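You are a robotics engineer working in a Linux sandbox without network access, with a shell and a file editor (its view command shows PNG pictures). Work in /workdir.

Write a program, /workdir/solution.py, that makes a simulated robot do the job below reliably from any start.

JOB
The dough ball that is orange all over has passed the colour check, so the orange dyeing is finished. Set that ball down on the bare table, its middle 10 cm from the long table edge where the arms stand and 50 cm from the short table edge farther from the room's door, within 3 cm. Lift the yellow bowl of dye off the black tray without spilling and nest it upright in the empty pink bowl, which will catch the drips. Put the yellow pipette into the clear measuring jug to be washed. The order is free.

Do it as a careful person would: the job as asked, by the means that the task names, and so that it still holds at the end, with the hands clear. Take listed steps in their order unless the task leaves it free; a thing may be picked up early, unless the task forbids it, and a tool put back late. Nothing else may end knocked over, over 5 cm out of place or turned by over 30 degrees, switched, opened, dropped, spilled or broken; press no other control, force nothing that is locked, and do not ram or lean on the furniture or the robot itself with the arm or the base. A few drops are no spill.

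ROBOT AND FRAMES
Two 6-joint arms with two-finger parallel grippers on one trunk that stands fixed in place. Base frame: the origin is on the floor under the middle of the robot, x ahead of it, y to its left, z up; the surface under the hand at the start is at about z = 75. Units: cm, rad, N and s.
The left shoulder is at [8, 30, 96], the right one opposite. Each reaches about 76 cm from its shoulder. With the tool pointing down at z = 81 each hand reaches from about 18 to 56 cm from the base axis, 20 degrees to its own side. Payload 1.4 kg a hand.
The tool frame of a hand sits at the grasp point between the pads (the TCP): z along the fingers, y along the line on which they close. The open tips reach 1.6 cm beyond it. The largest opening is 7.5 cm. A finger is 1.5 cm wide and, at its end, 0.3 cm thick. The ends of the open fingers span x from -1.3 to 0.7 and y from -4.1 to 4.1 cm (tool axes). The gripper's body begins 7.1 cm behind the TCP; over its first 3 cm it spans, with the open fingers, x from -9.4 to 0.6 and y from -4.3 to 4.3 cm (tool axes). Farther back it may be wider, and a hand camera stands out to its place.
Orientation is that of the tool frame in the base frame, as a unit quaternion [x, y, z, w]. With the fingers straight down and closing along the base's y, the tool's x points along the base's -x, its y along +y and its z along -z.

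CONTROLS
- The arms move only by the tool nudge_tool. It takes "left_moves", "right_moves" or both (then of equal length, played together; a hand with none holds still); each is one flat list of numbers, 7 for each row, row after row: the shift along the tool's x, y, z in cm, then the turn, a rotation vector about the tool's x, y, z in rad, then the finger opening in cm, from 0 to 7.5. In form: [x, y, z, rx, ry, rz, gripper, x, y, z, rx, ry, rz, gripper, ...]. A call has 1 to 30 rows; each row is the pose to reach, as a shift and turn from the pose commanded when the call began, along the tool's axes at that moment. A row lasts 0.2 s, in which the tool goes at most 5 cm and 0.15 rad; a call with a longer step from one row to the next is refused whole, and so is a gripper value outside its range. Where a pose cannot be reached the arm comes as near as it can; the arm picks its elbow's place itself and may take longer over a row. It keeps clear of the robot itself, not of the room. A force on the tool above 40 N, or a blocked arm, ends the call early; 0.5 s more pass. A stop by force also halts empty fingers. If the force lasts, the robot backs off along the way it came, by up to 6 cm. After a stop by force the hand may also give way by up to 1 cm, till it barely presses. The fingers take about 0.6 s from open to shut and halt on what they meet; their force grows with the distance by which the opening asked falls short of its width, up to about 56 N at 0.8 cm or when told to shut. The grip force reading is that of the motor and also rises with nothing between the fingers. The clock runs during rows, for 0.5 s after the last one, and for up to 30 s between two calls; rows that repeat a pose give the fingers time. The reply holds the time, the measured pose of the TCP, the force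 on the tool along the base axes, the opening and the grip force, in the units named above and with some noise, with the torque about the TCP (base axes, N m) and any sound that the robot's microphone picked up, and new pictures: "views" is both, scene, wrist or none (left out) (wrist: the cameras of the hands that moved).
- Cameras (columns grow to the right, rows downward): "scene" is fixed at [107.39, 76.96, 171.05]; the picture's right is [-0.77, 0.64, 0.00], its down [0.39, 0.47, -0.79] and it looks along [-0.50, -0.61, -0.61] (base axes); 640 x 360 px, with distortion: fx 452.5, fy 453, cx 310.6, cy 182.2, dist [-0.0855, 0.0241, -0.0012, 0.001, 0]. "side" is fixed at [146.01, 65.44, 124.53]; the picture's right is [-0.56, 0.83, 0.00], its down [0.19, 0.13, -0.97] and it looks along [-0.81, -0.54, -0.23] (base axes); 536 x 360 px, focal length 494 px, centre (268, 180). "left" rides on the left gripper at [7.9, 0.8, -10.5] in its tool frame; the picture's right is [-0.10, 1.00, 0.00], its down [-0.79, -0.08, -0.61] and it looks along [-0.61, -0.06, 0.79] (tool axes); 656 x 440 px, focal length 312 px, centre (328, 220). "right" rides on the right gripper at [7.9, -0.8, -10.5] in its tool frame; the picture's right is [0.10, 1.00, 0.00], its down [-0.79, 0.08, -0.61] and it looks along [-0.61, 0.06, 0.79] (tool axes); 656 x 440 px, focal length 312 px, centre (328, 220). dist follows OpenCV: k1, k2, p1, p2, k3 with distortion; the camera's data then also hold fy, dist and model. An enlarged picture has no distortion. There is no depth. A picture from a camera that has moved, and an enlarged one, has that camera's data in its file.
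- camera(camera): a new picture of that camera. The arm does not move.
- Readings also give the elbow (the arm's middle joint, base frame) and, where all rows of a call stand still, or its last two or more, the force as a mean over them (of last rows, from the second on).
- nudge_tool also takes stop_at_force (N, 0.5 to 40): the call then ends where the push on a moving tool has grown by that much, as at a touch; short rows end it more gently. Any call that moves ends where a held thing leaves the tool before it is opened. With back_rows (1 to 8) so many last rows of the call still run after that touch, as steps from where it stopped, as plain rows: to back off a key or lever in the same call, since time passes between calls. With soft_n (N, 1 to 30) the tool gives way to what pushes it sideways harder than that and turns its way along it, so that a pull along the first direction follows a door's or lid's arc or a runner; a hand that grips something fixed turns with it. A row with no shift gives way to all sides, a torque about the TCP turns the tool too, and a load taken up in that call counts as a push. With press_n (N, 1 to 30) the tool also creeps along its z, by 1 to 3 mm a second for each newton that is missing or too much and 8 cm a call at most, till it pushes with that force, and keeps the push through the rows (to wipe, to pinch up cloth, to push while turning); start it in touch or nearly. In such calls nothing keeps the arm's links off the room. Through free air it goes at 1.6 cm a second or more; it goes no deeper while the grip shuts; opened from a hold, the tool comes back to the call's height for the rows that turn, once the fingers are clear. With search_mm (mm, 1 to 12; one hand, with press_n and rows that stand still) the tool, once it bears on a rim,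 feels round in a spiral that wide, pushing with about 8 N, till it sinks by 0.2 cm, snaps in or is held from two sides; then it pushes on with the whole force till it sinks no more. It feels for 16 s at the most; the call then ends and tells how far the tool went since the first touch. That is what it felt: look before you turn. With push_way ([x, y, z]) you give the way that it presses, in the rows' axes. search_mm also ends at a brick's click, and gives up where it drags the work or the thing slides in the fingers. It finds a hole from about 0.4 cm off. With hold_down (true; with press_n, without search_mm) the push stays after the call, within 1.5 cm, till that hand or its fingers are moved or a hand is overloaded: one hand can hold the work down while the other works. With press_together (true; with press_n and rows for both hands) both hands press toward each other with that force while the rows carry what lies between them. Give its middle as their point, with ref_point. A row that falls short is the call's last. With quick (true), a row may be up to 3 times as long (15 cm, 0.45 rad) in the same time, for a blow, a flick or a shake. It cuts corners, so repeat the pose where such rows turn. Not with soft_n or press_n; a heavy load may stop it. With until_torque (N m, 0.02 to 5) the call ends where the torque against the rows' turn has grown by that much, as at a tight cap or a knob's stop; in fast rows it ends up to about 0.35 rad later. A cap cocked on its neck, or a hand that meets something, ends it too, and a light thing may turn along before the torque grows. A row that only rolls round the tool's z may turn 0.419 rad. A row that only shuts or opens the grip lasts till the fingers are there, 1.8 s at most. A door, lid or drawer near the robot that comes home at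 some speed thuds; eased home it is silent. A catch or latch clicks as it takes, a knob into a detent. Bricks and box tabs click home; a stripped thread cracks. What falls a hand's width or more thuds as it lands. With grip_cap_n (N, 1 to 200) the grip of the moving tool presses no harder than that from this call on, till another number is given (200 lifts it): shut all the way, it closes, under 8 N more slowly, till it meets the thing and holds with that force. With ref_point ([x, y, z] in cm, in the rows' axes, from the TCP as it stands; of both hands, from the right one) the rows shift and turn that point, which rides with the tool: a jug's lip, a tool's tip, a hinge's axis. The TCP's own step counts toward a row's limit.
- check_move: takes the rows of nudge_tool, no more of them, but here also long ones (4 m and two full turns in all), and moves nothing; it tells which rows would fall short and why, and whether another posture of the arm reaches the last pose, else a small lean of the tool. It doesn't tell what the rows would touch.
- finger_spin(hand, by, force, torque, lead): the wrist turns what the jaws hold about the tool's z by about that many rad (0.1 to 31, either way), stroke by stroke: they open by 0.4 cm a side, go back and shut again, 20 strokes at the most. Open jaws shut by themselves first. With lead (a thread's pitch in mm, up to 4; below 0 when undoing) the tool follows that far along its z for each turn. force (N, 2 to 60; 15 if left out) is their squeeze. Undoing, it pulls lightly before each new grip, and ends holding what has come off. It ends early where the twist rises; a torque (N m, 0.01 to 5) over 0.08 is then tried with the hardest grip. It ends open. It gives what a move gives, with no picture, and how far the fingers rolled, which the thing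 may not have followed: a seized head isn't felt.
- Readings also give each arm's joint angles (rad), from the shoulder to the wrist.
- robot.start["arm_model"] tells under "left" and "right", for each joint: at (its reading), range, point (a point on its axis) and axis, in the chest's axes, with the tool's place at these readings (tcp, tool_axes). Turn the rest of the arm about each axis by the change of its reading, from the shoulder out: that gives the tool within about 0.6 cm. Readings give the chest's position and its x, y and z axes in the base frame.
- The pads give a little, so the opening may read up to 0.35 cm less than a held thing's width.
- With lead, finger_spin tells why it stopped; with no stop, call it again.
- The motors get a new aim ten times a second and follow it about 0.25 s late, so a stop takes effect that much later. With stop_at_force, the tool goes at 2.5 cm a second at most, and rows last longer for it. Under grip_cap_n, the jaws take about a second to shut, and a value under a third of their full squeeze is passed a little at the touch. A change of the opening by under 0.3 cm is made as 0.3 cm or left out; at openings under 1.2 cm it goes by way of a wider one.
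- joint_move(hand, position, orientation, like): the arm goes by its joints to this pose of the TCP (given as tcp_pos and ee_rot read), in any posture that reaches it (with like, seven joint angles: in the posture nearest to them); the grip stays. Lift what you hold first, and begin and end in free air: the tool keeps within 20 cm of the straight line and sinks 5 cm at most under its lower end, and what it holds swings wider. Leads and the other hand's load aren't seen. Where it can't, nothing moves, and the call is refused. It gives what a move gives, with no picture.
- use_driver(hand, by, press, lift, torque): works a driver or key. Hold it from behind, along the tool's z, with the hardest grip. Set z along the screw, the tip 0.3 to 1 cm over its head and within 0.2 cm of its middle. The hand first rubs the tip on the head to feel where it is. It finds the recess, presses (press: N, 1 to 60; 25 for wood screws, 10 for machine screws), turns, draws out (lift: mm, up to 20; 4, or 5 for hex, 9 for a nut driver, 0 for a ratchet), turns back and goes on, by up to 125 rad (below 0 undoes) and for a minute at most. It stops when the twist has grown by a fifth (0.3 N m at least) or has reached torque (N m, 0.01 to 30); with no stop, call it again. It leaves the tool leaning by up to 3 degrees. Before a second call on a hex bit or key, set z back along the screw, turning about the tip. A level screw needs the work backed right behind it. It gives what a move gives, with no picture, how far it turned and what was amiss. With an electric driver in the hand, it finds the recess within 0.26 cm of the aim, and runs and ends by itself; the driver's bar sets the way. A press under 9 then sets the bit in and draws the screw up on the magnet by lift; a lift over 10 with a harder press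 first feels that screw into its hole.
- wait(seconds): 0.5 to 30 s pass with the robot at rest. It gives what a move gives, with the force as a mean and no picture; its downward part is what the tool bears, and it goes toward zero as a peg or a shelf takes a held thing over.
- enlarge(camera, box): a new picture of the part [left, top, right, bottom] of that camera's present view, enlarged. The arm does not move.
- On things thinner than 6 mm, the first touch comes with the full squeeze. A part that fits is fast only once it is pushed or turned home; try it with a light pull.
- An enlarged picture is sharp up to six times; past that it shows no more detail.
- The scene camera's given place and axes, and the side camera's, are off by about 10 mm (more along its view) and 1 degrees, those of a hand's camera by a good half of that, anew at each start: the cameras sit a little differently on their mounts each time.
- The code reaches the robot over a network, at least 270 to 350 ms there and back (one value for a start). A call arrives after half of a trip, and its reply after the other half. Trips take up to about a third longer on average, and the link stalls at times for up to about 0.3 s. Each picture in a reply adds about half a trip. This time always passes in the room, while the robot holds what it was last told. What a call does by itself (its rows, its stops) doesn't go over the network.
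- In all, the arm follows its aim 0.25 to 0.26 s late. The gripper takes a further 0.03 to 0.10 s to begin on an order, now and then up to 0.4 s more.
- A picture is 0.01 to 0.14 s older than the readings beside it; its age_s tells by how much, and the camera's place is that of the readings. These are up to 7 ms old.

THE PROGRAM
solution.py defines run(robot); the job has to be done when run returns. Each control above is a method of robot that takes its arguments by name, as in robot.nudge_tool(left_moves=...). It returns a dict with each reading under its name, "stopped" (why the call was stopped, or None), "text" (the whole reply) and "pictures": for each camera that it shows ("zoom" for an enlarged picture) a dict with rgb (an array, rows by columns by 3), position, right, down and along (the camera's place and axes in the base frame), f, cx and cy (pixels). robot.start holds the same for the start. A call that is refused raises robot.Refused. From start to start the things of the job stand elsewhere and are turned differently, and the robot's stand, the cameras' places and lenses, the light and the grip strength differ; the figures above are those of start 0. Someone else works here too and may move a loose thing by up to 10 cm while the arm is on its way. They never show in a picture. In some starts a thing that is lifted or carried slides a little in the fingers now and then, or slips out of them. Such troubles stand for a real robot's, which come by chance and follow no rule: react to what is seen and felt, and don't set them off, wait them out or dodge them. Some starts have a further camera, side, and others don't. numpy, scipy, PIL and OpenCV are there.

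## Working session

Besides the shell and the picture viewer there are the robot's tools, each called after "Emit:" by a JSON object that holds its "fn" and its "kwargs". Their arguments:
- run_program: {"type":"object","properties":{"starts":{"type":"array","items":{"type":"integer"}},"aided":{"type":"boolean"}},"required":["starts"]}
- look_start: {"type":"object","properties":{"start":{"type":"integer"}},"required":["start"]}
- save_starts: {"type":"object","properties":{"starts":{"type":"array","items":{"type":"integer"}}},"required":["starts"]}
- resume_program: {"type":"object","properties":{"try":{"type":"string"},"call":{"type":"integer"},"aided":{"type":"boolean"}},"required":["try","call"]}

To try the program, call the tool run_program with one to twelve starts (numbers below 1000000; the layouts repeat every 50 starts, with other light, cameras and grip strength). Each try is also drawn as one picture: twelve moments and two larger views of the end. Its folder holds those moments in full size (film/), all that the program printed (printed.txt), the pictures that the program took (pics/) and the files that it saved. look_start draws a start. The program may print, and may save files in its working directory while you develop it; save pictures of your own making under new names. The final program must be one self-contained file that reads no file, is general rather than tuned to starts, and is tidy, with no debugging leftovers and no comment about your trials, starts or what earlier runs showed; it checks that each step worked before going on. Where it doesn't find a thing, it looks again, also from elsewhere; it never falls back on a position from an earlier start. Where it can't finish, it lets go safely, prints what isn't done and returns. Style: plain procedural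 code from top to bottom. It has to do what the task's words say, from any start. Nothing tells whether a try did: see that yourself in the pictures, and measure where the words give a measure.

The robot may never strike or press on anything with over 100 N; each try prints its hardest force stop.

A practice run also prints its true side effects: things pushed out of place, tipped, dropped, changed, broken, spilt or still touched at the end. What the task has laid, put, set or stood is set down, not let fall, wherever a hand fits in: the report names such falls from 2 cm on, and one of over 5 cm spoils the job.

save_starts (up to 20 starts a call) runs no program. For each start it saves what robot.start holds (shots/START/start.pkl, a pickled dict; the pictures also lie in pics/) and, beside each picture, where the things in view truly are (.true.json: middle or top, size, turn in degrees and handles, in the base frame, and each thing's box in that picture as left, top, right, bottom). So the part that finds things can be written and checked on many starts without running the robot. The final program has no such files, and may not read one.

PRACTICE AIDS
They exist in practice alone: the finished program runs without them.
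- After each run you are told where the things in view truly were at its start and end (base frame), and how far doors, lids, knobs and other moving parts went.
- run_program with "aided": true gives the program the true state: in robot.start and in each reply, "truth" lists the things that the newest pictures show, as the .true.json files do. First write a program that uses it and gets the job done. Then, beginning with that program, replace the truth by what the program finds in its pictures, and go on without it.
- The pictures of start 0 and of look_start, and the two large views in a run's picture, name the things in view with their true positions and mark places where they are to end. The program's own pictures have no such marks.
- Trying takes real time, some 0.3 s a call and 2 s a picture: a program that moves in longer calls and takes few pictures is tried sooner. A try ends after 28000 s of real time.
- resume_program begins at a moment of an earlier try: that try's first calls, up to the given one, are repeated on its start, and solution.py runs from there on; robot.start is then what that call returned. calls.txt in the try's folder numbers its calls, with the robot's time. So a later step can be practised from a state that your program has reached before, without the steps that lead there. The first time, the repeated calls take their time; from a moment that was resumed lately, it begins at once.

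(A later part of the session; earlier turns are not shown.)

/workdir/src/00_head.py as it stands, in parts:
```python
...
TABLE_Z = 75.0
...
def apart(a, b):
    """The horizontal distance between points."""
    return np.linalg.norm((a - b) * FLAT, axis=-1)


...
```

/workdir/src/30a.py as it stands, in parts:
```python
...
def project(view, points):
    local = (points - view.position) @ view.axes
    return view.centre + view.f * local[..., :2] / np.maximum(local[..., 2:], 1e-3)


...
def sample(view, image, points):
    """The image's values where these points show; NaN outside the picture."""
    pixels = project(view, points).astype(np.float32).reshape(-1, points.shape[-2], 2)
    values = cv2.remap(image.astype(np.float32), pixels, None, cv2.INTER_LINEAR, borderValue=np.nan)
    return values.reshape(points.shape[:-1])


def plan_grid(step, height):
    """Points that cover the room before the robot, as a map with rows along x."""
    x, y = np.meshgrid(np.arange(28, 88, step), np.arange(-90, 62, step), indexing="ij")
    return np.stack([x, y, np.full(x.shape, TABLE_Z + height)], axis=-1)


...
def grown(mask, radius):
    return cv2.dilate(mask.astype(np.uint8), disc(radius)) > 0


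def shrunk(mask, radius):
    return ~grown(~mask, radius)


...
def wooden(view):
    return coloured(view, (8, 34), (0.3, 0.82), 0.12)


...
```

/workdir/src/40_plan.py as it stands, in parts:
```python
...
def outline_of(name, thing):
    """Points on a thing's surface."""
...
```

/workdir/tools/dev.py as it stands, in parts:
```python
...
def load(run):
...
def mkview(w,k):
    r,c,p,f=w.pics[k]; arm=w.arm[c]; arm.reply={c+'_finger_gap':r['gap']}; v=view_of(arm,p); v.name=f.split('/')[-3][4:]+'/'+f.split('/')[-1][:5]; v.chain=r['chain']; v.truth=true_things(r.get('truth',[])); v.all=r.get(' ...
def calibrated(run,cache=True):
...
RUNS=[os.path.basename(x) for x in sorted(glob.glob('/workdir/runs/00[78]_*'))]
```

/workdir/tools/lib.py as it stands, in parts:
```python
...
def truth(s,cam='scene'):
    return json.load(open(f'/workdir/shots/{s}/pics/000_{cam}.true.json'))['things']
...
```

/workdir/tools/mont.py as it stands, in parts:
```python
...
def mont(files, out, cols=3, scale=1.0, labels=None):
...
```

```bash
cd /workdir && cat src/30a.py tools/dev.py tools/t_cal.py src/90_dev.py tools/build.sh
```

```text
# ---------------------------------------------------------------- the hand cameras

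FINGERTIPS = np.array([[0.6, -3.9, 1.55], [0.6, 3.9, 1.55]])


def camera_of(picture):
    axes = np.column_stack([picture["right"], picture["down"], picture["along"]])
    return np.array(picture["position"], float), Rotation.from_matrix(axes).as_matrix()


def nominal_eye(arm):
    """The camera's place and axes in tool axes, as the robot gives them."""
    tcp, frame = read_pose(arm.robot.start, arm.hand)
    position, axes = camera_of(arm.robot.start["pictures"][arm.hand])
    return (position - tcp) @ frame, frame.T @ axes


def view_of(arm, picture):
    """A picture of this hand's camera, with the tool pose as read and the camera's calibrated pose."""
    (position, axes), (eye, eye_axes) = camera_of(picture), nominal_eye(arm)
    frame = axes @ eye_axes.T
    smooth = cv2.GaussianBlur(picture["rgb"].astype(np.float32) / 255, (0, 0), 0.8)
    view = SimpleNamespace(arm=arm, rgb=smooth, hsv=cv2.cvtColor(smooth, cv2.COLOR_RGB2HSV), f=picture["f"],
                           centre=np.array([picture["cx"], picture["cy"]]) - 0.5, gap=finger_gap(arm),
                           read=(position - frame @ eye, frame), eye=eye, eye_axes=eye_axes)
    return aimed(view, arm.offset, arm.skew)


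def aimed(view, offset, skew):
    view.tcp, view.frame = view.read[0] + offset, view.read[1] @ skew
    view.position = view.tcp + view.frame @ (view.eye + view.arm.mount)
    view.axes = view.frame @ view.eye_axes
    return view


def look(arm):
    return view_of(arm, arm.robot.camera(camera=arm.hand)["pictures"][arm.hand])


def project(view, points):
    local = (points - view.position) @ view.axes
    return view.centre + view.f * local[..., :2] / np.maximum(local[..., 2:], 1e-3)


def rays(view, pixels):
    flat = (pixels - view.centre) / view.f
    return unit(np.concatenate([flat, np.ones_like(flat[..., :1])], axis=-1) @ view.axes.T)


def on_plane(view, pixels, height):
    """Where the rays through these pixels come down to this height above the table."""
    along = rays(view, pixels)
    return view.position + along * (TABLE_Z + height - view.position[2]) / np.minimum(along[..., 2:], -1e-3)


def sample(view, image, points):
    """The image's values where these points show; NaN outside the picture."""
    pixels = project(view, points).astype(np.float32).reshape(-1, points.shape[-2], 2)
    values = cv2.remap(image.astype(np.float32), pixels, None, cv2.INTER_LINEAR, borderValue=np.nan)
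    return values.reshape(points.shape[:-1])


def plan_grid(step, height):
    """Points that cover the room before the robot, as a map with rows along x."""
    x, y = np.meshgrid(np.arange(28, 88, step), np.arange(-90, 62, step), indexing="ij")
    return np.stack([x, y, np.full(x.shape, TABLE_Z + height)], axis=-1)


def disc(radius):
    return cv2.getStructuringElement(cv2.MORPH_ELLIPSE, (2 * int(radius) + 1,) * 2)


def grown(mask, radius):
    return cv2.dilate(mask.astype(np.uint8), disc(radius)) > 0


def shrunk(mask, radius):
    return ~grown(~mask, radius)


def blobs(mask, least):
    """The mask's connected parts of at least this many pixels, the largest first."""
    _, labels, stats, _ = cv2.connectedComponentsWithStats(mask.astype(np.uint8))
    return [labels == i for i in np.argsort(-stats[:, cv2.CC_STAT_AREA]) if i and stats[i, cv2.CC_STAT_AREA] >= least]


def coloured(view, hues, saturations, least_value):
    hue, saturation, value = np.moveaxis(view.hsv, -1, 0)
    return (((hue - hues[0]) % 360 < hues[1] - hues[0]) & (saturation > saturations[0])
            & (saturation <= saturations[1]) & (value > least_value))


def wooden(view):
    return coloured(view, (8, 34), (0.3, 0.82), 0.12)


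def calibrate_mount(arm, views):
    """Find where the camera really sits, from the open fingers: they alone are dark in every view."""
    value = np.max([view.hsv[..., 2] for view in views], axis=0)
    fingers = blobs(grown(shrunk(value < 0.5 * np.median(value[:220]), 1), 1), 5000)
    if not fingers:
        return
    rows, columns = np.nonzero(np.any(fingers, axis=0))
    view, tips = views[0], []
    for half in (columns < view.centre[0], columns > view.centre[0]):
        top = half & (rows <= rows[half].min() + 2)
        tips.append([columns[top].mean(), rows[top].mean()])

    def miss(mount):
        local = (FINGERTIPS - view.eye - mount) @ view.eye_axes
        return (view.centre + view.f * local[:, :2] / local[:, 2:] - tips).ravel()

    fit = least_squares(miss, np.zeros(3))
    if np.abs(fit.fun).max() < 6 and np.linalg.norm(fit.x) < 3:
        arm.mount = fit.x


def table_marks(view):
    """The table's grain and scratches, seen as from above: their places, pixels and descriptors."""
    grid = plan_grid(0.1, 0.0)
    near = apart(grid, view.position) < 2.0 * (view.position[2] - TABLE_Z)
    wood = shrunk(grown(near & (sample(view, wooden(view), grid) > 0.5), 3), 8)
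    grey = np.log(np.nan_to_num(sample(view, view.rgb.mean(axis=-1), grid)) + 0.04)
    detail = np.clip(128 + 700 * (grey - cv2.GaussianBlur(grey, (0, 0), 7)), 0, 255).astype(np.uint8)
    marks, descriptors = cv2.SIFT_create(2500, contrastThreshold=0.03).detectAndCompute(detail, wood.astype(np.uint8))
    places = grid[0, 0] + 0.1 * np.array([(mark.pt[1], mark.pt[0], 0) for mark in marks]).reshape(-1, 3)
    return SimpleNamespace(view=view, places=places, pixels=project(view, places), descriptors=descriptors)


def common_marks(a, b):
    """The pixels at which two views show the same marks on the table."""
    if min(len(a.places), len(b.places)) < 12:
        return None
    pairs = [(best.queryIdx, best.trainIdx) for best, second in cv2.BFMatcher().knnMatch(a.descriptors, b.descriptors, k=2)
             if best.distance < 0.85 * second.distance and apart(a.places[best.queryIdx], b.places[best.trainIdx]) < 10]
    if len(pairs) < 12:
        return None
    i, j = np.transpose(pairs)
    agree = np.flatnonzero(cv2.findHomography(a.places[i, :2], b.places[j, :2], cv2.RANSAC, 0.15)[1])[:80]
    return (a.view, b.view, a.pixels[i[agree]], b.pixels[j[agree]]) if len(agree) >= 12 else None


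def calibrate_hands(arms, views):
    """Find how far each hand lies from its readings, so that all views agree on the table's top."""
    marks = [table_marks(aimed(view, view.arm.offset, view.arm.skew)) for view in views]
    links = list(filter(None, (common_marks(a, b) for k, a in enumerate(marks) for b in marks[:k])))
    spread = np.array([[0.5, 0.5, 1.0, 0.07, 0.07, 0.07]] * len(arms) + [[0.15, 0.15, 0.15, 0.006, 0.006, 0.006]] * len(views))

    def misses(x):
        errors = x.reshape(-1, 6) * spread
        for arm, error in zip(arms, errors):
            arm.offset, arm.skew = error[:3], Rotation.from_rotvec(error[3:]).as_matrix()
        for view, error in zip(views, errors[len(arms):]):
            aimed(view, view.arm.offset + error[:3], view.arm.skew @ Rotation.from_rotvec(error[3:]).as_matrix())
        seen = np.concatenate([np.zeros(0)] + [(project(b, on_plane(a, in_a, 0.0)) - in_b).ravel() for a, b, in_a, in_b in links])
        return np.concatenate([x, seen / (1 + (seen / 2) ** 2) ** 0.25])

    misses(least_squares(misses, np.zeros(spread.size), max_nfev=25).x)
    return links


import sys,time; sys.path.insert(0,'/workdir/tools')
import lib, numpy as np, pickle, glob, os
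from mont import mont
np.set_printoptions(precision=2,suppress=True,linewidth=220)
for f in ['00_head','10_kin','20_move']+sorted(os.path.basename(x)[:-3] for x in glob.glob('/workdir/src/30[a-z].py'))+['40_plan']: exec(compile(open(f'/workdir/src/{f}.py').read(),f,'exec'))
exec(open('/workdir/src/30_truth.py').read().split('SURVEY =')[0])
import re
def load(run):
    s=int(run.split('start')[1]); st=lib.start(s%50) if s%50<40 else lib.start(0); robot=SimpleNamespace(start=st)
    if os.path.exists(f'/workdir/runs/{run}/start.pkl'): robot.start=pickle.load(open(f'/workdir/runs/{run}/start.pkl','rb'))
    w=SimpleNamespace(arms=[new_arm(robot,h) for h in SIDE],things={},run=run); w.arm=dict(zip(SIDE,w.arms))
    w.pics=[x for x in lib.runpics(run) if x[1] in SIDE]
    gaps={}; g={'l':7.5,'r':7.5}
    for l in open(f'/workdir/runs/{run}/log.txt'):
        m=re.match(r'(\d+) \S+ ([lr]) .* gap (\S+)',l)
        if m: g[m[2]]=float(m[3])
        m=re.match(r'(\d+) \S+ camera ([lr])',l)
        if m: gaps[int(m[1])]=g[m[2]]
    for r,c,p,f in w.pics: r['gap']=gaps[r['n']]
    T=sum((lib.truth(s%50,c) for c in ('scene','left','right')),[]) if s%50<40 else None
    w.true=SimpleNamespace(things={})
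    if T: true_world(w.true,T)
    return w
def mkview(w,k):
    r,c,p,f=w.pics[k]; arm=w.arm[c]; arm.reply={c+'_finger_gap':r['gap']}; v=view_of(arm,p); v.name=f.split('/')[-3][4:]+'/'+f.split('/')[-1][:5]; v.chain=r['chain']; v.truth=true_things(r.get('truth',[])); v.all=r.get('truth',[]); return v
def calibrated(run,cache=True):
    w=load(run); w.views=[mkview(w,k) for k in range(len(w.pics)) if w.pics[k][0]['chain'].startswith('survey')]
    f=f'/workdir/runs/{run}/cal.pkl'
    if cache and os.path.exists(f):
        A,V=pickle.load(open(f,'rb'))
        for a,x in zip(w.arms,A): a.mount,a.offset,a.skew=x
        for v,x in zip(w.views,V): aimed(v,x[0]-v.read[0],v.read[1].T@x[1])
        return w
    for a in w.arms: calibrate_mount(a,[v for v in w.views if v.arm is a])
    w.links=calibrate_hands(w.arms,w.views)
    pickle.dump(([(a.mount,a.offset,a.skew) for a in w.arms],[(v.tcp,v.frame) for v in w.views]),open(f,'wb'))
    return w
def rv(R): return np.degrees(Rotation.from_matrix(R).as_rotvec())
def bgr(v): return np.ascontiguousarray((v.rgb[...,::-1]*255).astype(np.uint8))
def dots(im,px,col=(0,255,0),r=1):
    for p in np.reshape(px,(-1,2)):
        if np.all(np.abs(p)<3000): cv2.circle(im,(int(round(p[0])),int(round(p[1]))),r,col,-1)
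RUNS=[os.path.basename(x) for x in sorted(glob.glob('/workdir/runs/00[78]_*'))]
from dev import *
for run in (sys.argv[1:] or RUNS):
    t=time.time(); w=calibrated(run,False)
    print(run,'%.1fs'%(time.time()-t),'links',[len(l[2]) for l in w.links],'res %.2f'%np.median(np.abs(np.concatenate([(project(b,on_plane(a,p,0.))-q).ravel() for a,b,p,q in w.links]))))
    for a in w.arms:
        V=[v for v in w.views if v.arm is a]
        print('   ',a.hand[0],'mount',a.mount,'off',a.offset,'skew',rv(a.skew),'view dev',np.abs([rv(a.skew.T@v.read[1].T@v.frame) for v in V]).max(0),np.abs([v.tcp-v.read[0]-a.offset for v in V]).max(0),[sum(len(l[2]) for l in w.links if l[0] is v or l[1] is v) for v in V])


# ---------------------------------------------------------------- development wrapper
import pickle, sys, time, traceback
class Spy:
    def __init__(s, robot):
        s.r = robot; s.start = robot.start; s.Refused = robot.Refused; s.n = 0; s.keep = []; s.log = open('log.txt', 'w'); s.t = {}; s.w = None
        s.note(robot.start)
    def say(s, *a):
        s.log.write(' '.join(str(np.round(x, 2)) if isinstance(x, (np.ndarray, float)) else str(x) for x in a) + '\n'); s.log.flush()
    def note(s, r):
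        for t in r.get('truth', []):
            n = t['name']; c = np.array(t['centre'], float)
            if n == 'plastic bowl': n = 'yellow' if t['size'][0] > 11.75 else 'pink'
            if n not in ('yellow', 'pink', 'all-orange dough ball', 'yellow pipette', 'measuring jug') or c[1] > 55: continue
            if n not in s.t or np.linalg.norm(s.t[n] - c) > 0.25: s.say('      TRUE', n, c, t.get('yaw'), t.get('tilt') or '', t['size'] if n in s.t else ''); s.t[n] = c
    def __getattr__(s, name):
        def call(**kw):
            chain = '>'.join(f.name for f in traceback.extract_stack()[:-1] if f.filename.endswith('solution.py') and f.name not in ('run', 'send', 'follow'))
            r = getattr(s.r, name)(**kw); s.n += 1
            hand = 'left' if 'left_moves' in kw or kw.get('camera') == 'left' else 'right'
            if name == 'nudge_tool':
                rows = np.reshape(kw[hand + '_moves'], (-1, 7)); P, R = read_pose(r, hand); q, D = joints_of(hand, P, R)
                extra = [l for l in r['text'].split('\n') if not l.startswith(('time', 'left', 'right', 'chest'))]
                s.say(s.n, r['time'], hand[0], chain, len(rows), P, 'D%.1f' % D, 'tilt%.0f' % np.degrees(np.arccos(-R[2, 2])), 'roll%.0f' % q[5], 'F', np.round(r[hand + '_force']).astype(int), 'gap', r[hand + '_finger_gap'], r[hand + '_grasp_force'], r['stopped'] or '', extra or '')
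            else: s.say(s.n, r.get('time'), name, kw.get('camera'), chain)
            s.note(r)
            if r.get('pictures'):
                s.keep.append(dict({k: v for k, v in r.items() if k != 'pictures'}, n=s.n, chain=chain, pictures={c: {k: v for k, v in p.items() if k != 'rgb'} for c, p in r['pictures'].items()}))
            return r
        return call
_run, _move = run, move
def move(arm, tcp, frame, *a, **k):
    miss = _move(arm, tcp, frame, *a, **k); P, R = tool_pose(arm)
    arm.robot.say('         miss', P - tcp, '%.1f' % angle_between(R, frame), 'sag', np.round(arm.sag, 1)); return miss
def _spy_on(name):
    f = globals()[name]
    def g(w, *a, **k):
        t = time.process_time(); p = f(w, *a, **k); say = w.arms[0].robot.say
        d = p and {k: (v.hand if k == 'arm' else np.round(v, 2)) for k, v in vars(p).items() if k in ('arm', 'tcp', 'score', 'place', 'turn')}
        say('   PLAN', name, '%.1fs' % (time.process_time() - t), d); return p
    globals()[name] = g
for _n in ('plan_ball', 'plan_bowl', 'plan_washing', 'plan_relaying', 'plan_insertion'): _spy_on(_n)
def run(robot):
    np.set_printoptions(suppress=True); spy = Spy(robot)
    try: _run(spy)
    finally: pickle.dump(spy.keep, open('log.pkl', 'wb'))
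#!/bin/sh
cd /workdir/src
case "$1" in
 truth) cat 00_head.py 10_kin.py 20_move.py 30_truth.py 40_plan.py 50_job.py 90_dev.py > ../solution.py;;
 dev) cat 00_head.py 10_kin.py 20_move.py 30_see.py 40_plan.py 50_job.py 90_dev.py > ../solution.py;;
 final) cat 00_head.py 10_kin.py 20_move.py 30_see.py 40_plan.py 50_job.py > ../solution.py;;
esac
python3 -m py_compile ../solution.py && wc -l ../solution.py
```

```bash
cd /workdir && cat tools/lib.py tools/mont.py; ls runs/008_start2 runs/008_start2/pics | head -70; python3 -c "
import json
print(json.dumps(json.load(open('shots/2/pics/000_scene.true.json')))[:3000])" 2>/dev/null || ls shots/2 shots/2/*
```

```text
import json,pickle,cv2,numpy as np,os,glob
from scipy.spatial.transform import Rotation as Rot
def loadpic(path):
    p=json.load(open(path[:-4]+'.json'))
    for k in ('position','right','down','along','dist'):
        if k in p: p[k]=np.array(p[k],float)
    p['rgb']=cv2.imread(path)[:,:,::-1].copy()
    return p
def proj(p,X):
    d=np.atleast_2d(np.array(X,float))-p['position']
    z=d@p['along']; x=d@p['right']/z; y=d@p['down']/z
    if 'dist' in p:
        k1,k2,p1,p2,k3=p['dist']; r2=x*x+y*y; s=1+k1*r2+k2*r2**2+k3*r2**3
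        x,y=x*s+2*p1*x*y+p2*(r2+2*x*x), y*s+p1*(r2+2*y*y)+2*p2*x*y
    return np.c_[x*p['f']+p['cx'],y*p.get('fy',p['f'])+p['cy']]
def truth(s,cam='scene'):
    return json.load(open(f'/workdir/shots/{s}/pics/000_{cam}.true.json'))['things']
def start(s):
    return pickle.load(open(f'/workdir/shots/{s}/start.pkl','rb'))
def ortho(p,z,x0,x1,y0,y1,S=10):
    xs,ys=np.meshgrid(np.arange(x0*S,x1*S)/S,np.arange(y0*S,y1*S)/S,indexing='ij')
    P=np.c_[xs.ravel(),ys.ravel(),np.full(xs.size,float(z))]
    uv=(proj(p,P)-0.5).astype(np.float32); uv[(P-p['position'])@p['along']<1]=-1
    return cv2.remap(p['rgb'],uv[:,0].reshape(xs.shape),uv[:,1].reshape(xs.shape),cv2.INTER_LINEAR)
def grid(im,x0,x1,y0,y1,S=10,step=5):
    im=im.copy()
    for x in range(x0,x1,step):
        for y in range(y0,y1,step): cv2.circle(im,((y-y0)*S,(x-x0)*S),1,(0,255,0),-1)
        cv2.putText(im,str(x),(0,(x-x0)*S+4),0,0.35,(255,255,255))
    for y in range(y0,y1,10): cv2.putText(im,str(y),((y-y0)*S,im.shape[0]-3),0,0.35,(255,255,255))
    return im
def runpics(run):
    """[(reply, camera name, picture dict with rgb, file)] of a dev run"""
    log=pickle.load(open(f'/workdir/runs/{run}/log.pkl','rb')); files=[f for f in sorted(glob.glob(f'/workdir/runs/{run}/pics/*.png')) if '/000_' not in f]
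    out=[]; k=0
    for r in log:
        for c,p in r['pictures'].items():
            f=files[k]; k+=1; assert f.endswith(c+'.png'),(f,c)
            out.append((r,c,dict(p,rgb=cv2.imread(f)[:,:,::-1].copy()),f))
    return out
import sys, cv2, numpy as np
def mont(files, out, cols=3, scale=1.0, labels=None):
    ims=[]
    for i,f in enumerate(files):
        im=cv2.imread(f) if isinstance(f,str) else f.copy()
        if im is None: im=np.zeros((100,100,3),np.uint8)
        if scale!=1: im=cv2.resize(im,None,fx=scale,fy=scale,interpolation=cv2.INTER_AREA if scale<1 else cv2.INTER_CUBIC)
        lab=labels[i] if labels else (f[-30:] if isinstance(f,str) else str(i))
        cv2.putText(im,lab,(3,14),cv2.FONT_HERSHEY_SIMPLEX,0.45,(0,255,255),1)
        ims.append(im)
    h=max(i.shape[0] for i in ims); w=max(i.shape[1] for i in ims)
    rows=(len(ims)+cols-1)//cols
    M=np.zeros((rows*h,cols*w,3),np.uint8)
    for k,im in enumerate(ims):
        r,c=divmod(k,cols); M[r*h:r*h+im.shape[0],c*w:c*w+im.shape[1]]=im
    cv2.imwrite(out,M)
if __name__=='__main__':
    mont(sys.argv[4:],sys.argv[1],int(sys.argv[2]),float(sys.argv[3]))
runs/008_start2:
cal.pkl
calls.txt
film
film.png
log.pkl
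log.txt
pics
printed.txt
solution.py

runs/008_start2/pics:
000_left.json
000_left.png
000_right.json
000_right.png
000_scene.json
000_scene.png
000_side.json
000_side.png
005_left.json
005_left.png
008_left.json
008_left.png
010_left.json
010_left.png
013_left.json
013_left.png
017_right.json
017_right.png
019_right.json
019_right.png
022_right.json
022_right.png
024_right.json
024_right.png
027_right.json
027_right.png
032_left.json
032_left.png
035_left.json
035_left.png
043_left.json
043_left.png
054_left.json
054_left.png
060_right.json
060_right.png
063_right.json
063_right.png
071_right.json
071_right.png
075_right.json
075_right.png
080_right.json
080_right.png
087_right.json
087_right.png
091_left.json
091_left.png
093_left.json
093_left.png
098_left.json
098_left.png
102_left.json
102_left.png
108_left.json
108_left.png
113_right.json
113_right.png
{"time_s": 0.0, "things": [{"name": "all-orange dough ball", "centre": [58.0, 25.0, 77.7], "size": [5.4, 5.1, 4.8], "yaw": 90.0, "tilt": 0, "foot_top_z": [75.3, 80.1], "box": [296, 301, 317, 323]}, {"name": "craft table", "centre": [97.0, 25.0, 37.5], "size": [184.0, 124.0, 75.0], "yaw": 90.0, "tilt": 0, "foot_top_z": [0.0, 75.0], "box": [-23, 92, 456, 375]}, {"name": "plastic bowl", "centre": [61.0, 14.0, 78.0], "size": [11.9, 11.7, 5.5], "yaw": 90.0, "tilt": 0, "foot_top_z": [75.3, 80.8], "box": [251, 255, 298, 301]}, {"name": "plastic bowl", "centre": [41.1, 37.3, 77.7], "size": [11.6, 11.4, 5.5], "yaw": 86.0, "tilt": 0, "foot_top_z": [75.0, 80.5], "box": [368, 296, 418, 343]}, {"name": "yellow pipette", "centre": [40.0, 6.6, 75.5], "size": [14.8, 1.0, 1.3], "yaw": 88.0, "tilt": 2, "foot_top_z": [74.6, 76.4]}, {"name": "measuring jug", "centre": [60.5, -15.0, 82.2], "size": [17.3, 12.0, 14.5], "yaw": 0.0, "tilt":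 0, "foot_top_z": [75.0, 89.5], "handles": [[68.5, -15.0, 83.0]], "box": [199, 158, 256, 217]}, {"name": "scrap of dried leaf", "centre": [45.8, 23.2, 75.2], "size": [1.9, 2.7, 0.4], "yaw": 90.0, "tilt": 0, "foot_top_z": [75.0, 75.4]}, {"name": "dark dried chickpea", "centre": [46.3, 14.8, 75.3], "size": [0.7, 0.7, 0.6], "yaw": 90.0, "tilt": 0, "foot_top_z": [75.0, 75.6]}, {"name": "yellow pipette bulb", "centre": [39.8, 12.0, 75.7], "handles": [[39.5, 12.0, 75.7]], "moves": "slides", "axis": [1.0, -0.04, 0.0], "now": -0.0, "shut_open": [0.0, 0.6]}, {"name": "dark dried chickpea", "centre": [45.1, 12.9, 75.4], "size": [1.0, 0.9, 0.9], "yaw": 90.0, "tilt": 0, "foot_top_z": [75.0, 75.9]}, {"name": "steel mixing bowl", "centre": [52.0, -49.0, 80.2], "size": [22.0, 21.7, 10.5], "yaw": 90.0, "tilt": 0, "foot_top_z": [75.0, 85.5], "box": [183, 86, 243, 138]}, {"name": "orange-dotted dough ball", "centre": [65.5, 27.0, 77.4], "size": [5.0, 5.0, 4.2], "yaw": 90.0, "tilt": 0, "foot_top_z": [75.3, 79.5], "box": [273, 324, 294, 346]}, {"name": "orange-flecked dough ball", "centre": [67.5, 18.2, 77.4], "size": [5.2, 4.6, 4.1], "yaw": 90.0, "tilt": 0, "foot_top_z": [75.3, 79.4], "box": [251, 297, 270, 318]}, {"name": "split dough ball", "centre": [72.1, 33.1, 77.4], "size": [4.8, 5.0, 4.2], "yaw": 90.0, "tilt": 0, "foot_top_z": [75.3, 79.5], "box": [259, 362, 282, 377]}, {"name": "kitchen scale", "centre": [72.0, -29.5, 75.9], "size": [17.0, 22.0, 1.8], "yaw": 94.0, "tilt": 0, "foot_top_z": [75.0, 76.8], "box": [145, 155, 224, 219]}, {"name": "dark dried chickpea", "centre": [54.4, 0.9, 75.4], "size": [0.9, 0.9, 0.8], "yaw": 90.0, "tilt": 0, "foot_top_z": [75.0, 75.8]}]}
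```

View /workdir/start0/pics/000_scene.png

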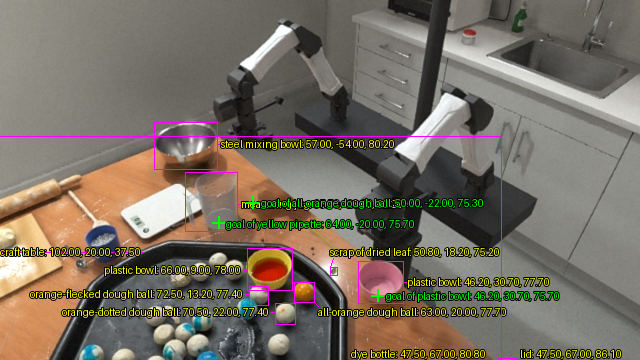

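```bash
cd /workdir && python3 tools/mont.py /tmp/m.png 3 0.8 $(ls runs/008_start2/pics/0[0-2]*_{left,right}.png | grep -v /000_ | sort)
```

```text
(no output)
```

View /tmp/m.png

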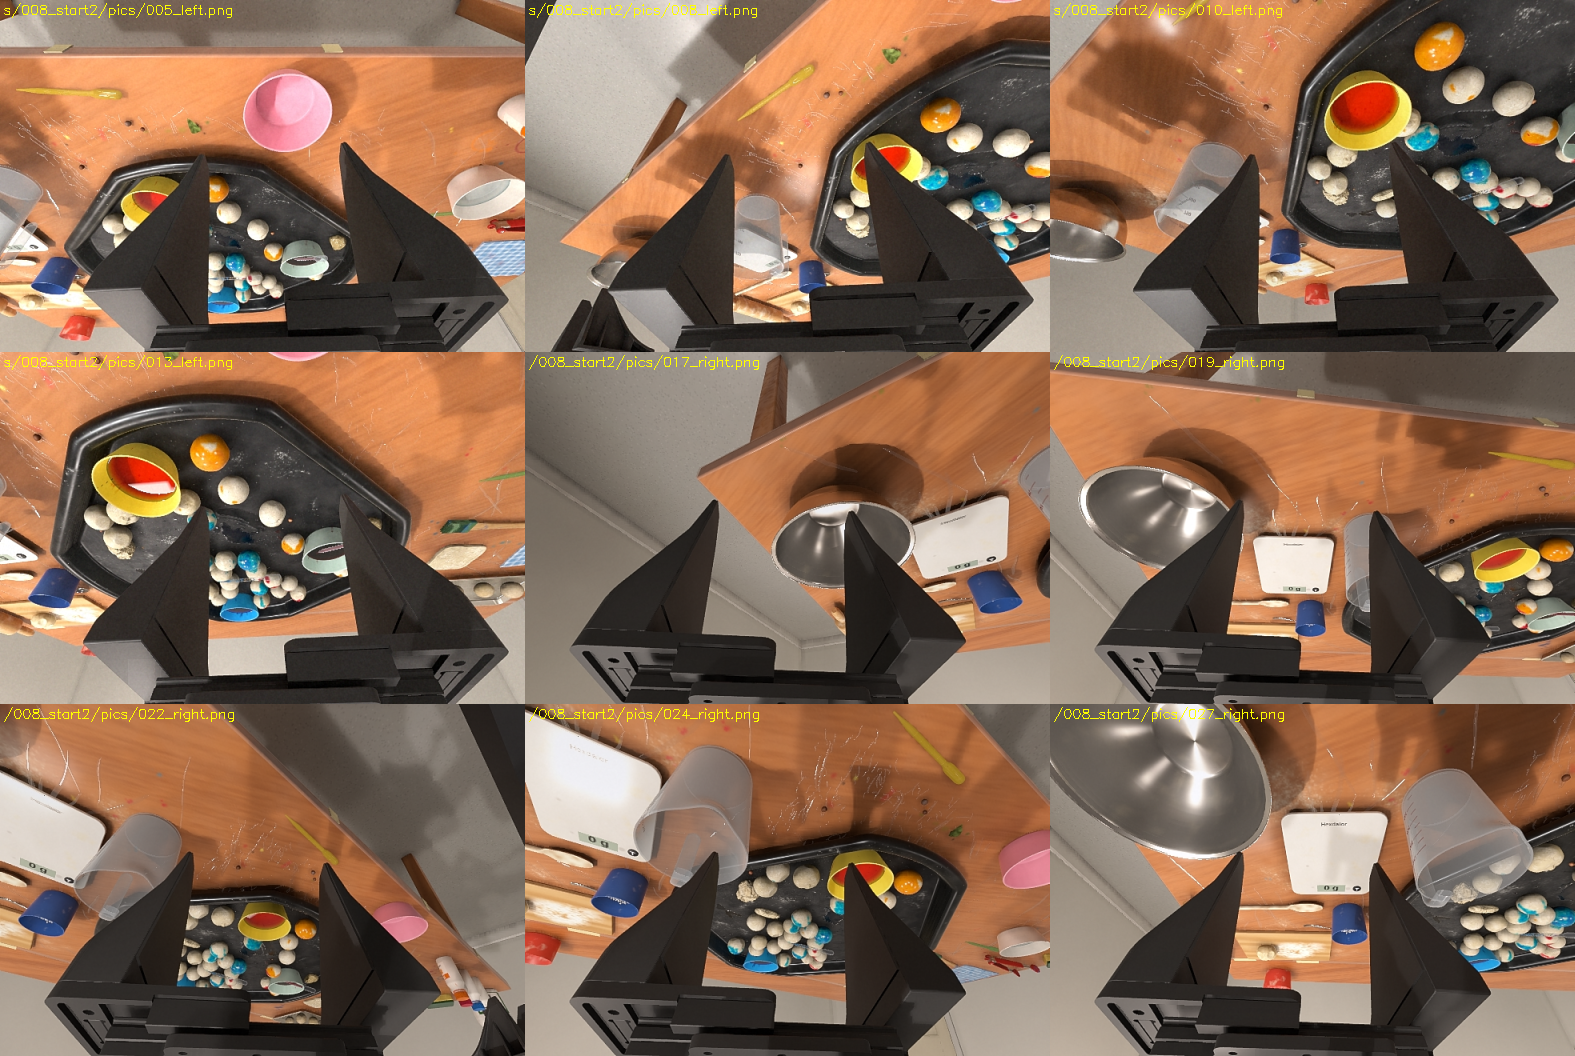

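```bash
cd /workdir && cat > tools/t_match.py <<'EOF'
from dev import *
def marks_of(view,step=0.1,ct=0.03,upright=True,gain=700,far=2.0,n=2500,blur=7,norm=False):
    grid = plan_grid(step, 0.0)
    near = apart(grid, view.position) < far * (view.position[2] - TABLE_Z)
    wood = shrunk(grown(near & (sample(view, wooden(view), grid) > 0.5), 3), 8)
    grey = np.log(np.nan_to_num(sample(view, view.rgb[...,1], grid)) + 0.04)
    d=grey - cv2.GaussianBlur(grey, (0, 0), blur)
    if norm: d=d/np.sqrt(cv2.GaussianBlur(d*d,(0,0),12)+1e-4)*0.05
    detail = np.clip(128 + gain * d, 0, 255).astype(np.uint8)
    sift=cv2.SIFT_create(n, contrastThreshold=ct)
    marks=sift.detect(detail, wood.astype(np.uint8))
    if upright: marks=list({m.pt:cv2.KeyPoint(*m.pt,max(m.size,upright),0) for m in marks}.values())
    marks,descriptors=sift.compute(detail,marks)
    places = grid[0, 0] + step * np.array([(mark.pt[1], mark.pt[0], 0) for mark in marks]).reshape(-1, 3)
    return SimpleNamespace(view=view, places=places, pixels=project(view, places), descriptors=descriptors,detail=detail*wood)
def common(a,b,radius,ratio=0.85):
    if min(len(a.places), len(b.places)) < 12: return 0,0
    gate=(apart(a.places[:,None],b.places)<radius).astype(np.uint8)
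    pairs=[(m[0].queryIdx,m[0].trainIdx) for m in cv2.BFMatcher().knnMatch(a.descriptors,b.descriptors,k=2,mask=gate) if len(m)==2 and m[0].distance<ratio*m[1].distance]
    if len(pairs)<12: return 0,len(pairs)
    i,j=np.transpose(pairs)
    return int(cv2.findHomography(a.places[i,:2],b.places[j,:2],cv2.RANSAC,0.15)[1].sum()),len(pairs)
if __name__=='__main__':
  for run in ['007_start0','008_start2','008_start18']:
    w=load(run); V=[mkview(w,k) for k in range(9)]
    for kw in [dict(upright=0),dict(upright=1),dict(upright=5),dict(upright=5,norm=True),dict(upright=7,norm=True),dict(upright=5,norm=True,ct=0.015,blur=10)]:
        t=time.time(); M=[marks_of(v,**kw) for v in V]
        L=[common(a,b,10) for k,a in enumerate(M) for b in M[:k]]
        print(run,kw,'%.1fs'%(time.time()-t),[len(m.places) for m in M][:4],['%d/%d'%l for l in L if l[0]>=12])
    if run=='007_start0': mont([cv2.cvtColor(m.detail[:450,200:1400],cv2.COLOR_GRAY2BGR) for m in M[3:]],'/tmp/m.png',2,0.65)
EOF
cd tools && python3 t_match.py
```

```text
007_start0 {'upright': 0} 6.3s [962, 768, 830, 1058] ['24/111', '25/102', '51/156', '15/160', '13/113', '13/90', '20/139', '14/131', '18/120', '13/116', '22/141', '16/124', '12/55', '19/139', '13/121', '18/109', '20/176', '15/165', '16/138']
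007_start0 {'upright': 1} 4.7s [826, 644, 717, 929] ['42/132', '49/134', '55/179', '26/139', '18/105', '26/101', '20/119', '18/86', '22/100', '15/71', '29/131', '18/102', '19/102', '19/57', '26/132', '22/136', '24/132', '22/168', '17/139', '18/133', '14/117', '22/140', '17/108', '30/140']
007_start0 {'upright': 5} 4.4s [826, 644, 717, 929] ['38/135', '56/156', '66/217', '29/152', '24/95', '25/94', '25/115', '17/70', '21/87', '29/136', '16/87', '19/100', '18/48', '37/133', '17/76', '21/120', '36/126', '13/52', '27/138', '29/169', '12/126', '23/124', '28/134', '16/93', '35/112']
007_start0 {'upright': 5, 'norm': True} 4.4s [811, 522, 877, 1049] ['43/99', '50/114', '63/200', '26/125', '12/43', '23/46', '18/63', '28/124', '25/75', '21/70', '37/108', '12/43', '17/76', '44/109', '12/54', '31/105', '30/101', '12/65', '27/83', '14/71', '17/93', '12/63', '26/114']
007_start0 {'upright': 7, 'norm': True} 4.4s [811, 522, 877, 1049] ['34/107', '40/102', '55/201', '22/120', '13/37', '14/43', '24/117', '16/51', '19/63', '21/55', '32/123', '12/36', '16/64', '38/98', '21/106', '30/106', '16/59', '16/63', '15/80', '16/58', '17/94']
007_start0 {'upright': 5, 'norm': True, 'ct': 0.015, 'blur': 10} 4.9s [848, 522, 901, 1141] ['36/123', '45/126', '71/198', '28/134', '24/54', '17/65', '23/136', '22/73', '23/89', '39/132', '16/53', '21/76', '39/116', '13/56', '31/106', '22/119', '17/99', '28/93', '14/76', '20/101', '27/119']
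008_start2 {'upright': 0} 5.5s [1012, 907, 777, 750] ['43/152', '60/115', '56/143', '13/90', '21/72', '12/86', '35/130', '16/64', '58/178', '13/111', '14/101', '12/116', '22/146', '36/93', '26/110', '16/81', '21/87']
008_start2 {'upright': 1} 3.8s [844, 755, 644, 654] ['66/189', '85/136', '71/150', '22/111', '27/79', '17/62', '30/105', '47/152', '23/66', '22/93', '28/99', '27/76', '93/196', '27/98', '40/132', '28/101', '16/77', '26/113', '58/159', '16/58', '49/101', '54/128', '27/70', '27/80']
008_start2 {'upright': 5} 3.6s [844, 755, 644, 654] ['86/214', '90/172', '72/187', '28/107', '29/87', '23/51', '17/89', '32/85', '48/152', '26/62', '24/94', '31/83', '32/83', '95/214', '24/86', '36/103', '29/76', '12/37', '31/116', '86/194', '15/55', '45/97', '48/129', '29/57', '27/57']
008_start2 {'upright': 5, 'norm': True} 3.7s [1064, 664, 976, 654] ['87/186', '83/170', '74/199', '22/84', '20/39', '25/52', '23/112', '36/108', '78/186', '25/70', '22/92', '35/85', '33/67', '108/236', '30/89', '39/106', '26/70', '37/106', '80/194', '17/41', '35/75', '46/95', '17/42', '18/45']
008_start2 {'upright': 7, 'norm': True} 3.7s [1064, 664, 976, 654] ['77/173', '66/171', '69/197', '18/70', '22/46', '26/100', '26/79', '54/154', '21/58', '34/76', '27/65', '23/51', '107/218', '24/67', '26/71', '16/45', '25/77', '47/141', '13/35', '31/64', '36/82']
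008_start2 {'upright': 5, 'norm': True, 'ct': 0.015, 'blur': 10} 4.5s [1146, 639, 1009, 804] ['80/188', '81/183', '78/213', '28/101', '26/69', '22/53', '27/129', '33/97', '70/175', '24/54', '23/76', '35/87', '22/73', '111/223', '31/99', '36/89', '25/80', '34/107', '69/163', '14/34', '34/89', '38/109', '19/53', '17/44']
008_start18 {'upright': 0} 5.5s [938, 843, 1164, 888] ['17/119', '37/189', '12/132', '33/142', '12/103', '15/115', '15/134', '43/173', '12/67', '17/108', '17/86', '24/155', '35/147', '21/158', '17/81', '13/155', '52/227', '14/170', '12/177', '29/143', '33/210', '17/173', '48/167']
008_start18 {'upright': 1} 4.0s [809, 738, 999, 756] ['16/107', '35/124', '54/186', '16/132', '17/118', '50/140', '14/64', '15/70', '12/86', '26/118', '56/197', '30/113', '23/107', '50/158', '50/171', '12/80', '20/83', '34/174', '75/248', '24/134', '44/188', '55/232', '27/149', '66/164']
008_start18 {'upright': 5} 4.1s [809, 738, 999, 756] ['15/100', '35/104', '61/195', '22/137', '25/99', '46/139', '12/58', '16/65', '12/77', '29/114', '60/188', '43/114', '27/110', '52/174', '14/70', '14/95', '67/180', '20/74', '49/182', '110/286', '29/111', '51/198', '63/237', '28/162', '72/177']
008_start18 {'upright': 5, 'norm': True} 4.2s [1133, 668, 1024, 933] ['18/83', '24/85', '74/192', '37/128', '16/75', '28/86', '15/65', '12/47', '32/104', '51/165', '12/62', '37/122', '13/42', '22/72', '61/154', '20/95', '83/204', '21/79', '41/161', '86/254', '38/157', '41/175', '68/216', '38/124', '44/162']
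008_start18 {'upright': 7, 'norm': True} 4.3s [1133, 668, 1024, 933] ['20/87', '17/72', '63/201', '32/115', '17/64', '22/81', '14/60', '26/81', '64/204', '40/124', '19/68', '53/160', '18/88', '67/199', '17/57', '12/44', '44/145', '83/282', '12/70', '40/141', '54/192', '48/224', '33/131', '45/135']
008_start18 {'upright': 5, 'norm': True, 'ct': 0.015, 'blur': 10} 4.9s [1153, 649, 1193, 1192] ['17/94', '30/97', '58/199', '41/162', '15/89', '33/105', '21/73', '26/96', '48/174', '13/73', '43/125', '20/66', '52/164', '16/90', '69/229', '14/68', '12/50', '40/157', '87/276', '48/172', '42/177', '50/243', '35/127', '52/152']
```

View /tmp/m.png

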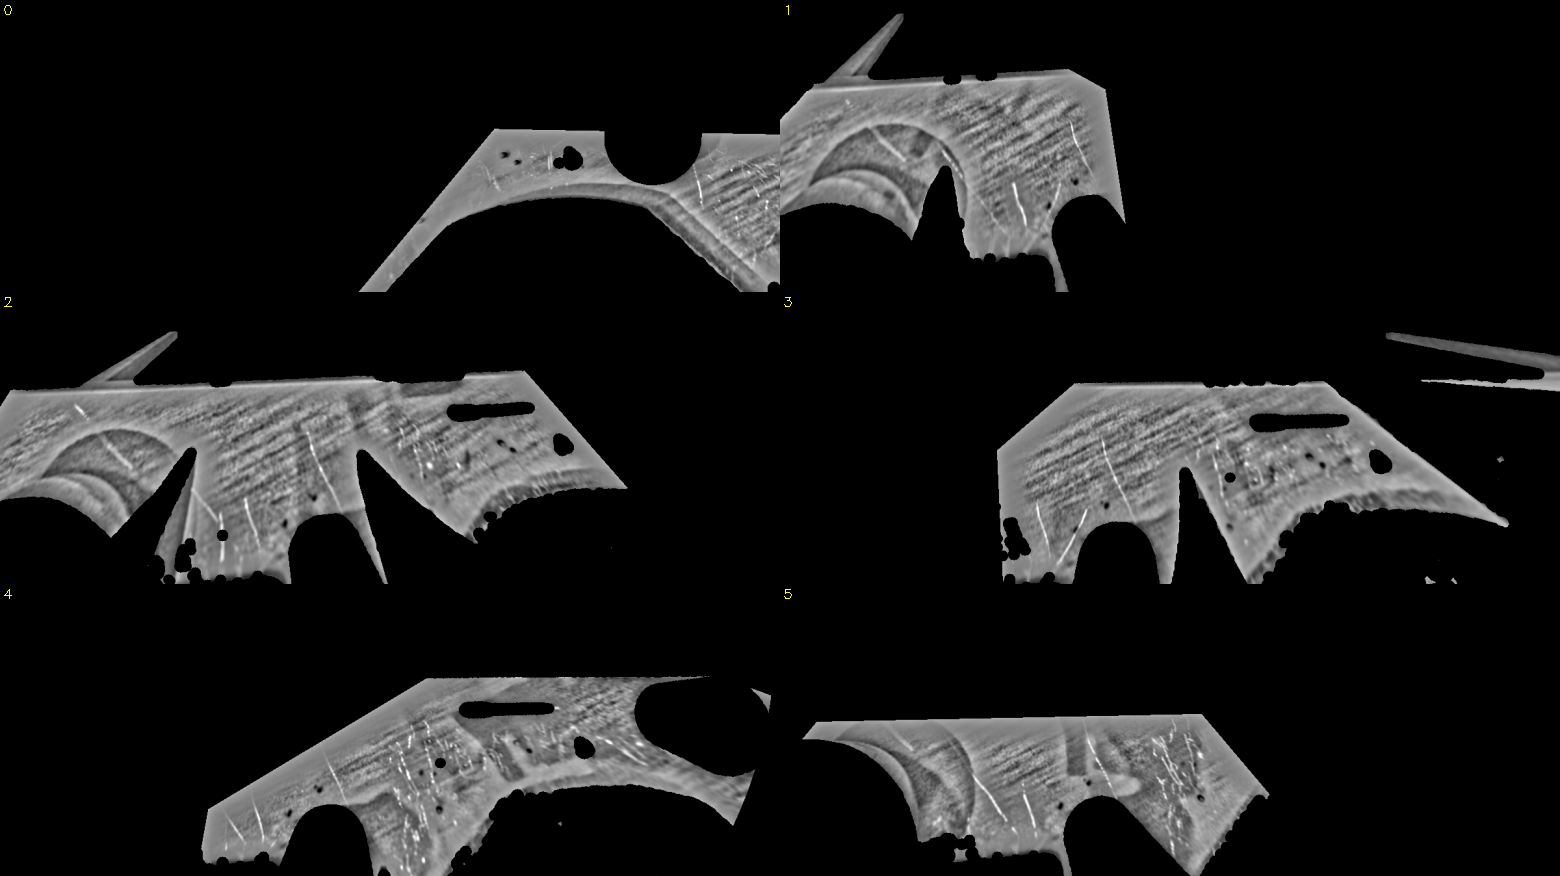

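```bash
cd /workdir && cat > tools/t_col.py <<'EOF'
from dev import *
# colour statistics inside true silhouettes + finger model overlay
import collections
S=collections.defaultdict(list)
for run in RUNS:
    w=calibrated(run)
    for v in w.views:
        for name,t in v.truth.items():
            if name not in('ball','yellow','pink','pipette'): continue
            pts=outline_of(name,t); c=pts.mean(0)
            px=project(v,c+(pts-c)*0.8)
            if px.min()<0 or px[:,0].max()>655 or px[:,1].max()>200: continue
            m=np.zeros((440,656),np.uint8); cv2.fillConvexPoly(m,cv2.convexHull(px.astype(np.int32)),1)
            if name=='pipette': m=grown(m,8)&(v.hsv[...,0]>36)&(v.hsv[...,0]<80)
            h=v.hsv[m>0]; h=h[h[:,2]>0.15].copy(); h[:,0]=(h[:,0]+90)%360-90
            if name=='yellow': h=h[h[:,0]>30]
            if len(h)>50: S[name,run].append(h)
for k in sorted(S):
    h=np.vstack(S[k]); print(k,len(h),*[np.percentile(h[:,i],[2,10,50,90,98]) for i in range(3)])
EOF
cd tools && python3 t_col.py; cd ..; ls runs/008_start2/pics/*.png | wc -l; python3 tools/mont.py /tmp/m.png 4 0.6 $(ls runs/008_start2/pics/*_{left,right}.png | grep -v /000_ | sort | tail -n +10 | head -32)
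```

```text
('ball', '007_start0') 1977 [32.2  34.7  38.8  46.71 57.5 ] [0.11 0.36 0.86 0.99 1.  ] [0.37 0.5  0.91 0.99 1.  ]
('ball', '007_start6') 1578 [32.32 34.36 36.26 38.85 45.86] [0.16 0.4  0.91 0.99 1.  ] [0.33 0.42 0.74 0.87 0.91]
('ball', '008_start11') 3068 [28.52 30.82 33.71 36.45 38.12] [0.3  0.52 0.89 0.99 1.  ] [0.37 0.58 0.91 1.   1.  ]
('ball', '008_start18') 1676 [26.76 28.33 30.36 32.21 33.03] [0.33 0.52 0.93 0.99 1.  ] [0.3  0.41 0.74 0.91 0.94]
('ball', '008_start2') 3856 [31.24 32.87 34.99 37.82 40.33] [0.21 0.42 0.91 0.99 1.  ] [0.35 0.53 0.91 0.99 1.  ]
('ball', '008_start25') 1930 [30.48 32.12 33.96 37.01 39.09] [0.25 0.45 0.94 1.   1.  ] [0.28 0.41 0.82 0.99 1.  ]
('ball', '008_start27') 2245 [28.69 30.69 34.06 35.95 38.27] [0.19 0.42 0.89 0.99 1.  ] [0.25 0.4  0.81 0.99 1.  ]
('ball', '008_start30') 902 [29.56 32.39 35.12 37.32 40.08] [0.16 0.38 0.96 1.   1.  ] [0.18 0.28 0.64 0.85 0.89]
('ball', '008_start5') 2067 [29.2  31.74 35.66 38.55 40.6 ] [0.21 0.39 0.82 0.99 1.  ] [0.2  0.33 0.76 0.89 0.91]
('ball', '008_start9') 2879 [30.45 32.62 35.59 37.72 41.47] [0.16 0.41 0.89 0.99 1.  ] [0.39 0.5  0.81 0.94 0.97]
('pink', '007_start6') 16476 [-18.54 -17.52 -15.26 -11.02  -4.19] [0.32 0.35 0.4  0.48 0.5 ] [0.57 0.61 0.8  0.9  0.95]
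('pink', '008_start11') 6631 [-5.32 -5.08 -4.39 -3.58 -3.23] [0.35 0.37 0.49 0.53 0.54] [0.66 0.72 0.86 1.   1.  ]
('pink', '008_start18') 6204 [-5.93 -5.67 -5.06 -2.    3.95] [0.41 0.44 0.5  0.54 0.56] [0.51 0.63 0.77 0.88 0.91]
('pink', '008_start2') 5658 [-24.44 -22.41 -13.53  -8.57  -7.96] [0.21 0.23 0.36 0.51 0.52] [0.74 0.82 0.99 1.   1.  ]
('pink', '008_start27') 5647 [-28.86 -26.34 -15.43 -10.43 -10.11] [0.23 0.25 0.39 0.5  0.51] [0.82 0.88 1.   1.   1.  ]
('pink', '008_start30') 8335 [-22.28 -21.15 -18.32 -13.81 -12.98] [0.29 0.33 0.37 0.49 0.5 ] [0.61 0.67 0.91 0.96 0.97]
('pink', '008_start5') 16702 [-14.39 -12.76  -7.48   1.02   3.34] [0.25 0.27 0.44 0.5  0.51] [0.59 0.63 0.77 0.89 0.91]
('pink', '008_start9') 5059 [-17.72 -16.9  -15.54 -11.5  -10.57] [0.33 0.36 0.39 0.49 0.5 ] [0.64 0.7  0.93 1.   1.  ]
('pipette', '007_start0') 2892 [36.5  38.97 45.71 48.82 50.46] [0.51 0.57 0.67 0.76 0.79] [0.56 0.62 0.7  0.92 0.95]
('pipette', '007_start6') 2985 [36.45 38.25 43.95 46.26 47.22] [0.54 0.59 0.65 0.75 0.77] [0.54 0.62 0.68 0.76 0.79]
('pipette', '008_start11') 3388 [36.41 37.96 42.33 44.38 45.77] [0.56 0.7  0.75 0.8  0.82] [0.56 0.62 0.69 0.8  0.85]
('pipette', '008_start18') 1313 [36.09 36.4  38.7  46.24 47.15] [0.65 0.67 0.72 0.76 0.77] [0.58 0.64 0.7  0.75 0.76]
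('pipette', '008_start2') 3696 [36.39 37.74 42.07 43.73 44.42] [0.49 0.64 0.74 0.78 0.79] [0.6  0.63 0.7  0.92 0.94]
('pipette', '008_start25') 3712 [36.33 37.56 42.08 45.74 46.56] [0.36 0.58 0.69 0.74 0.78] [0.44 0.59 0.71 0.92 0.98]
('pipette', '008_start27') 2133 [36.58 38.37 44.5  46.37 47.11] [0.57 0.61 0.67 0.74 0.78] [0.68 0.72 0.77 0.86 0.9 ]
('pipette', '008_start30') 3912 [36.5  38.03 43.04 47.05 47.61] [0.48 0.59 0.65 0.72 0.76] [0.57 0.61 0.67 0.78 0.8 ]
('pipette', '008_start5') 1909 [36.44 37.89 42.61 45.92 46.51] [0.64 0.69 0.72 0.76 0.79] [0.6  0.66 0.73 0.8  0.83]
('pipette', '008_start9') 3885 [36.6  38.71 45.   47.04 47.83] [0.56 0.65 0.69 0.73 0.74] [0.49 0.54 0.59 0.74 0.76]
('yellow', '008_start11') 3083 [32.29 37.73 43.6  44.48 47.86] [0.58 0.76 0.84 0.87 0.88] [0.53 0.55 0.85 0.95 1.  ]
('yellow', '008_start2') 3602 [31.35 36.84 45.92 49.61 52.08] [0.45 0.66 0.81 0.93 0.96] [0.55 0.57 0.82 0.95 0.99]
('yellow', '008_start9') 4310 [32.2  39.71 48.06 50.63 51.63] [0.44 0.71 0.79 0.86 0.91] [0.44 0.47 0.74 0.91 0.94]
38
```

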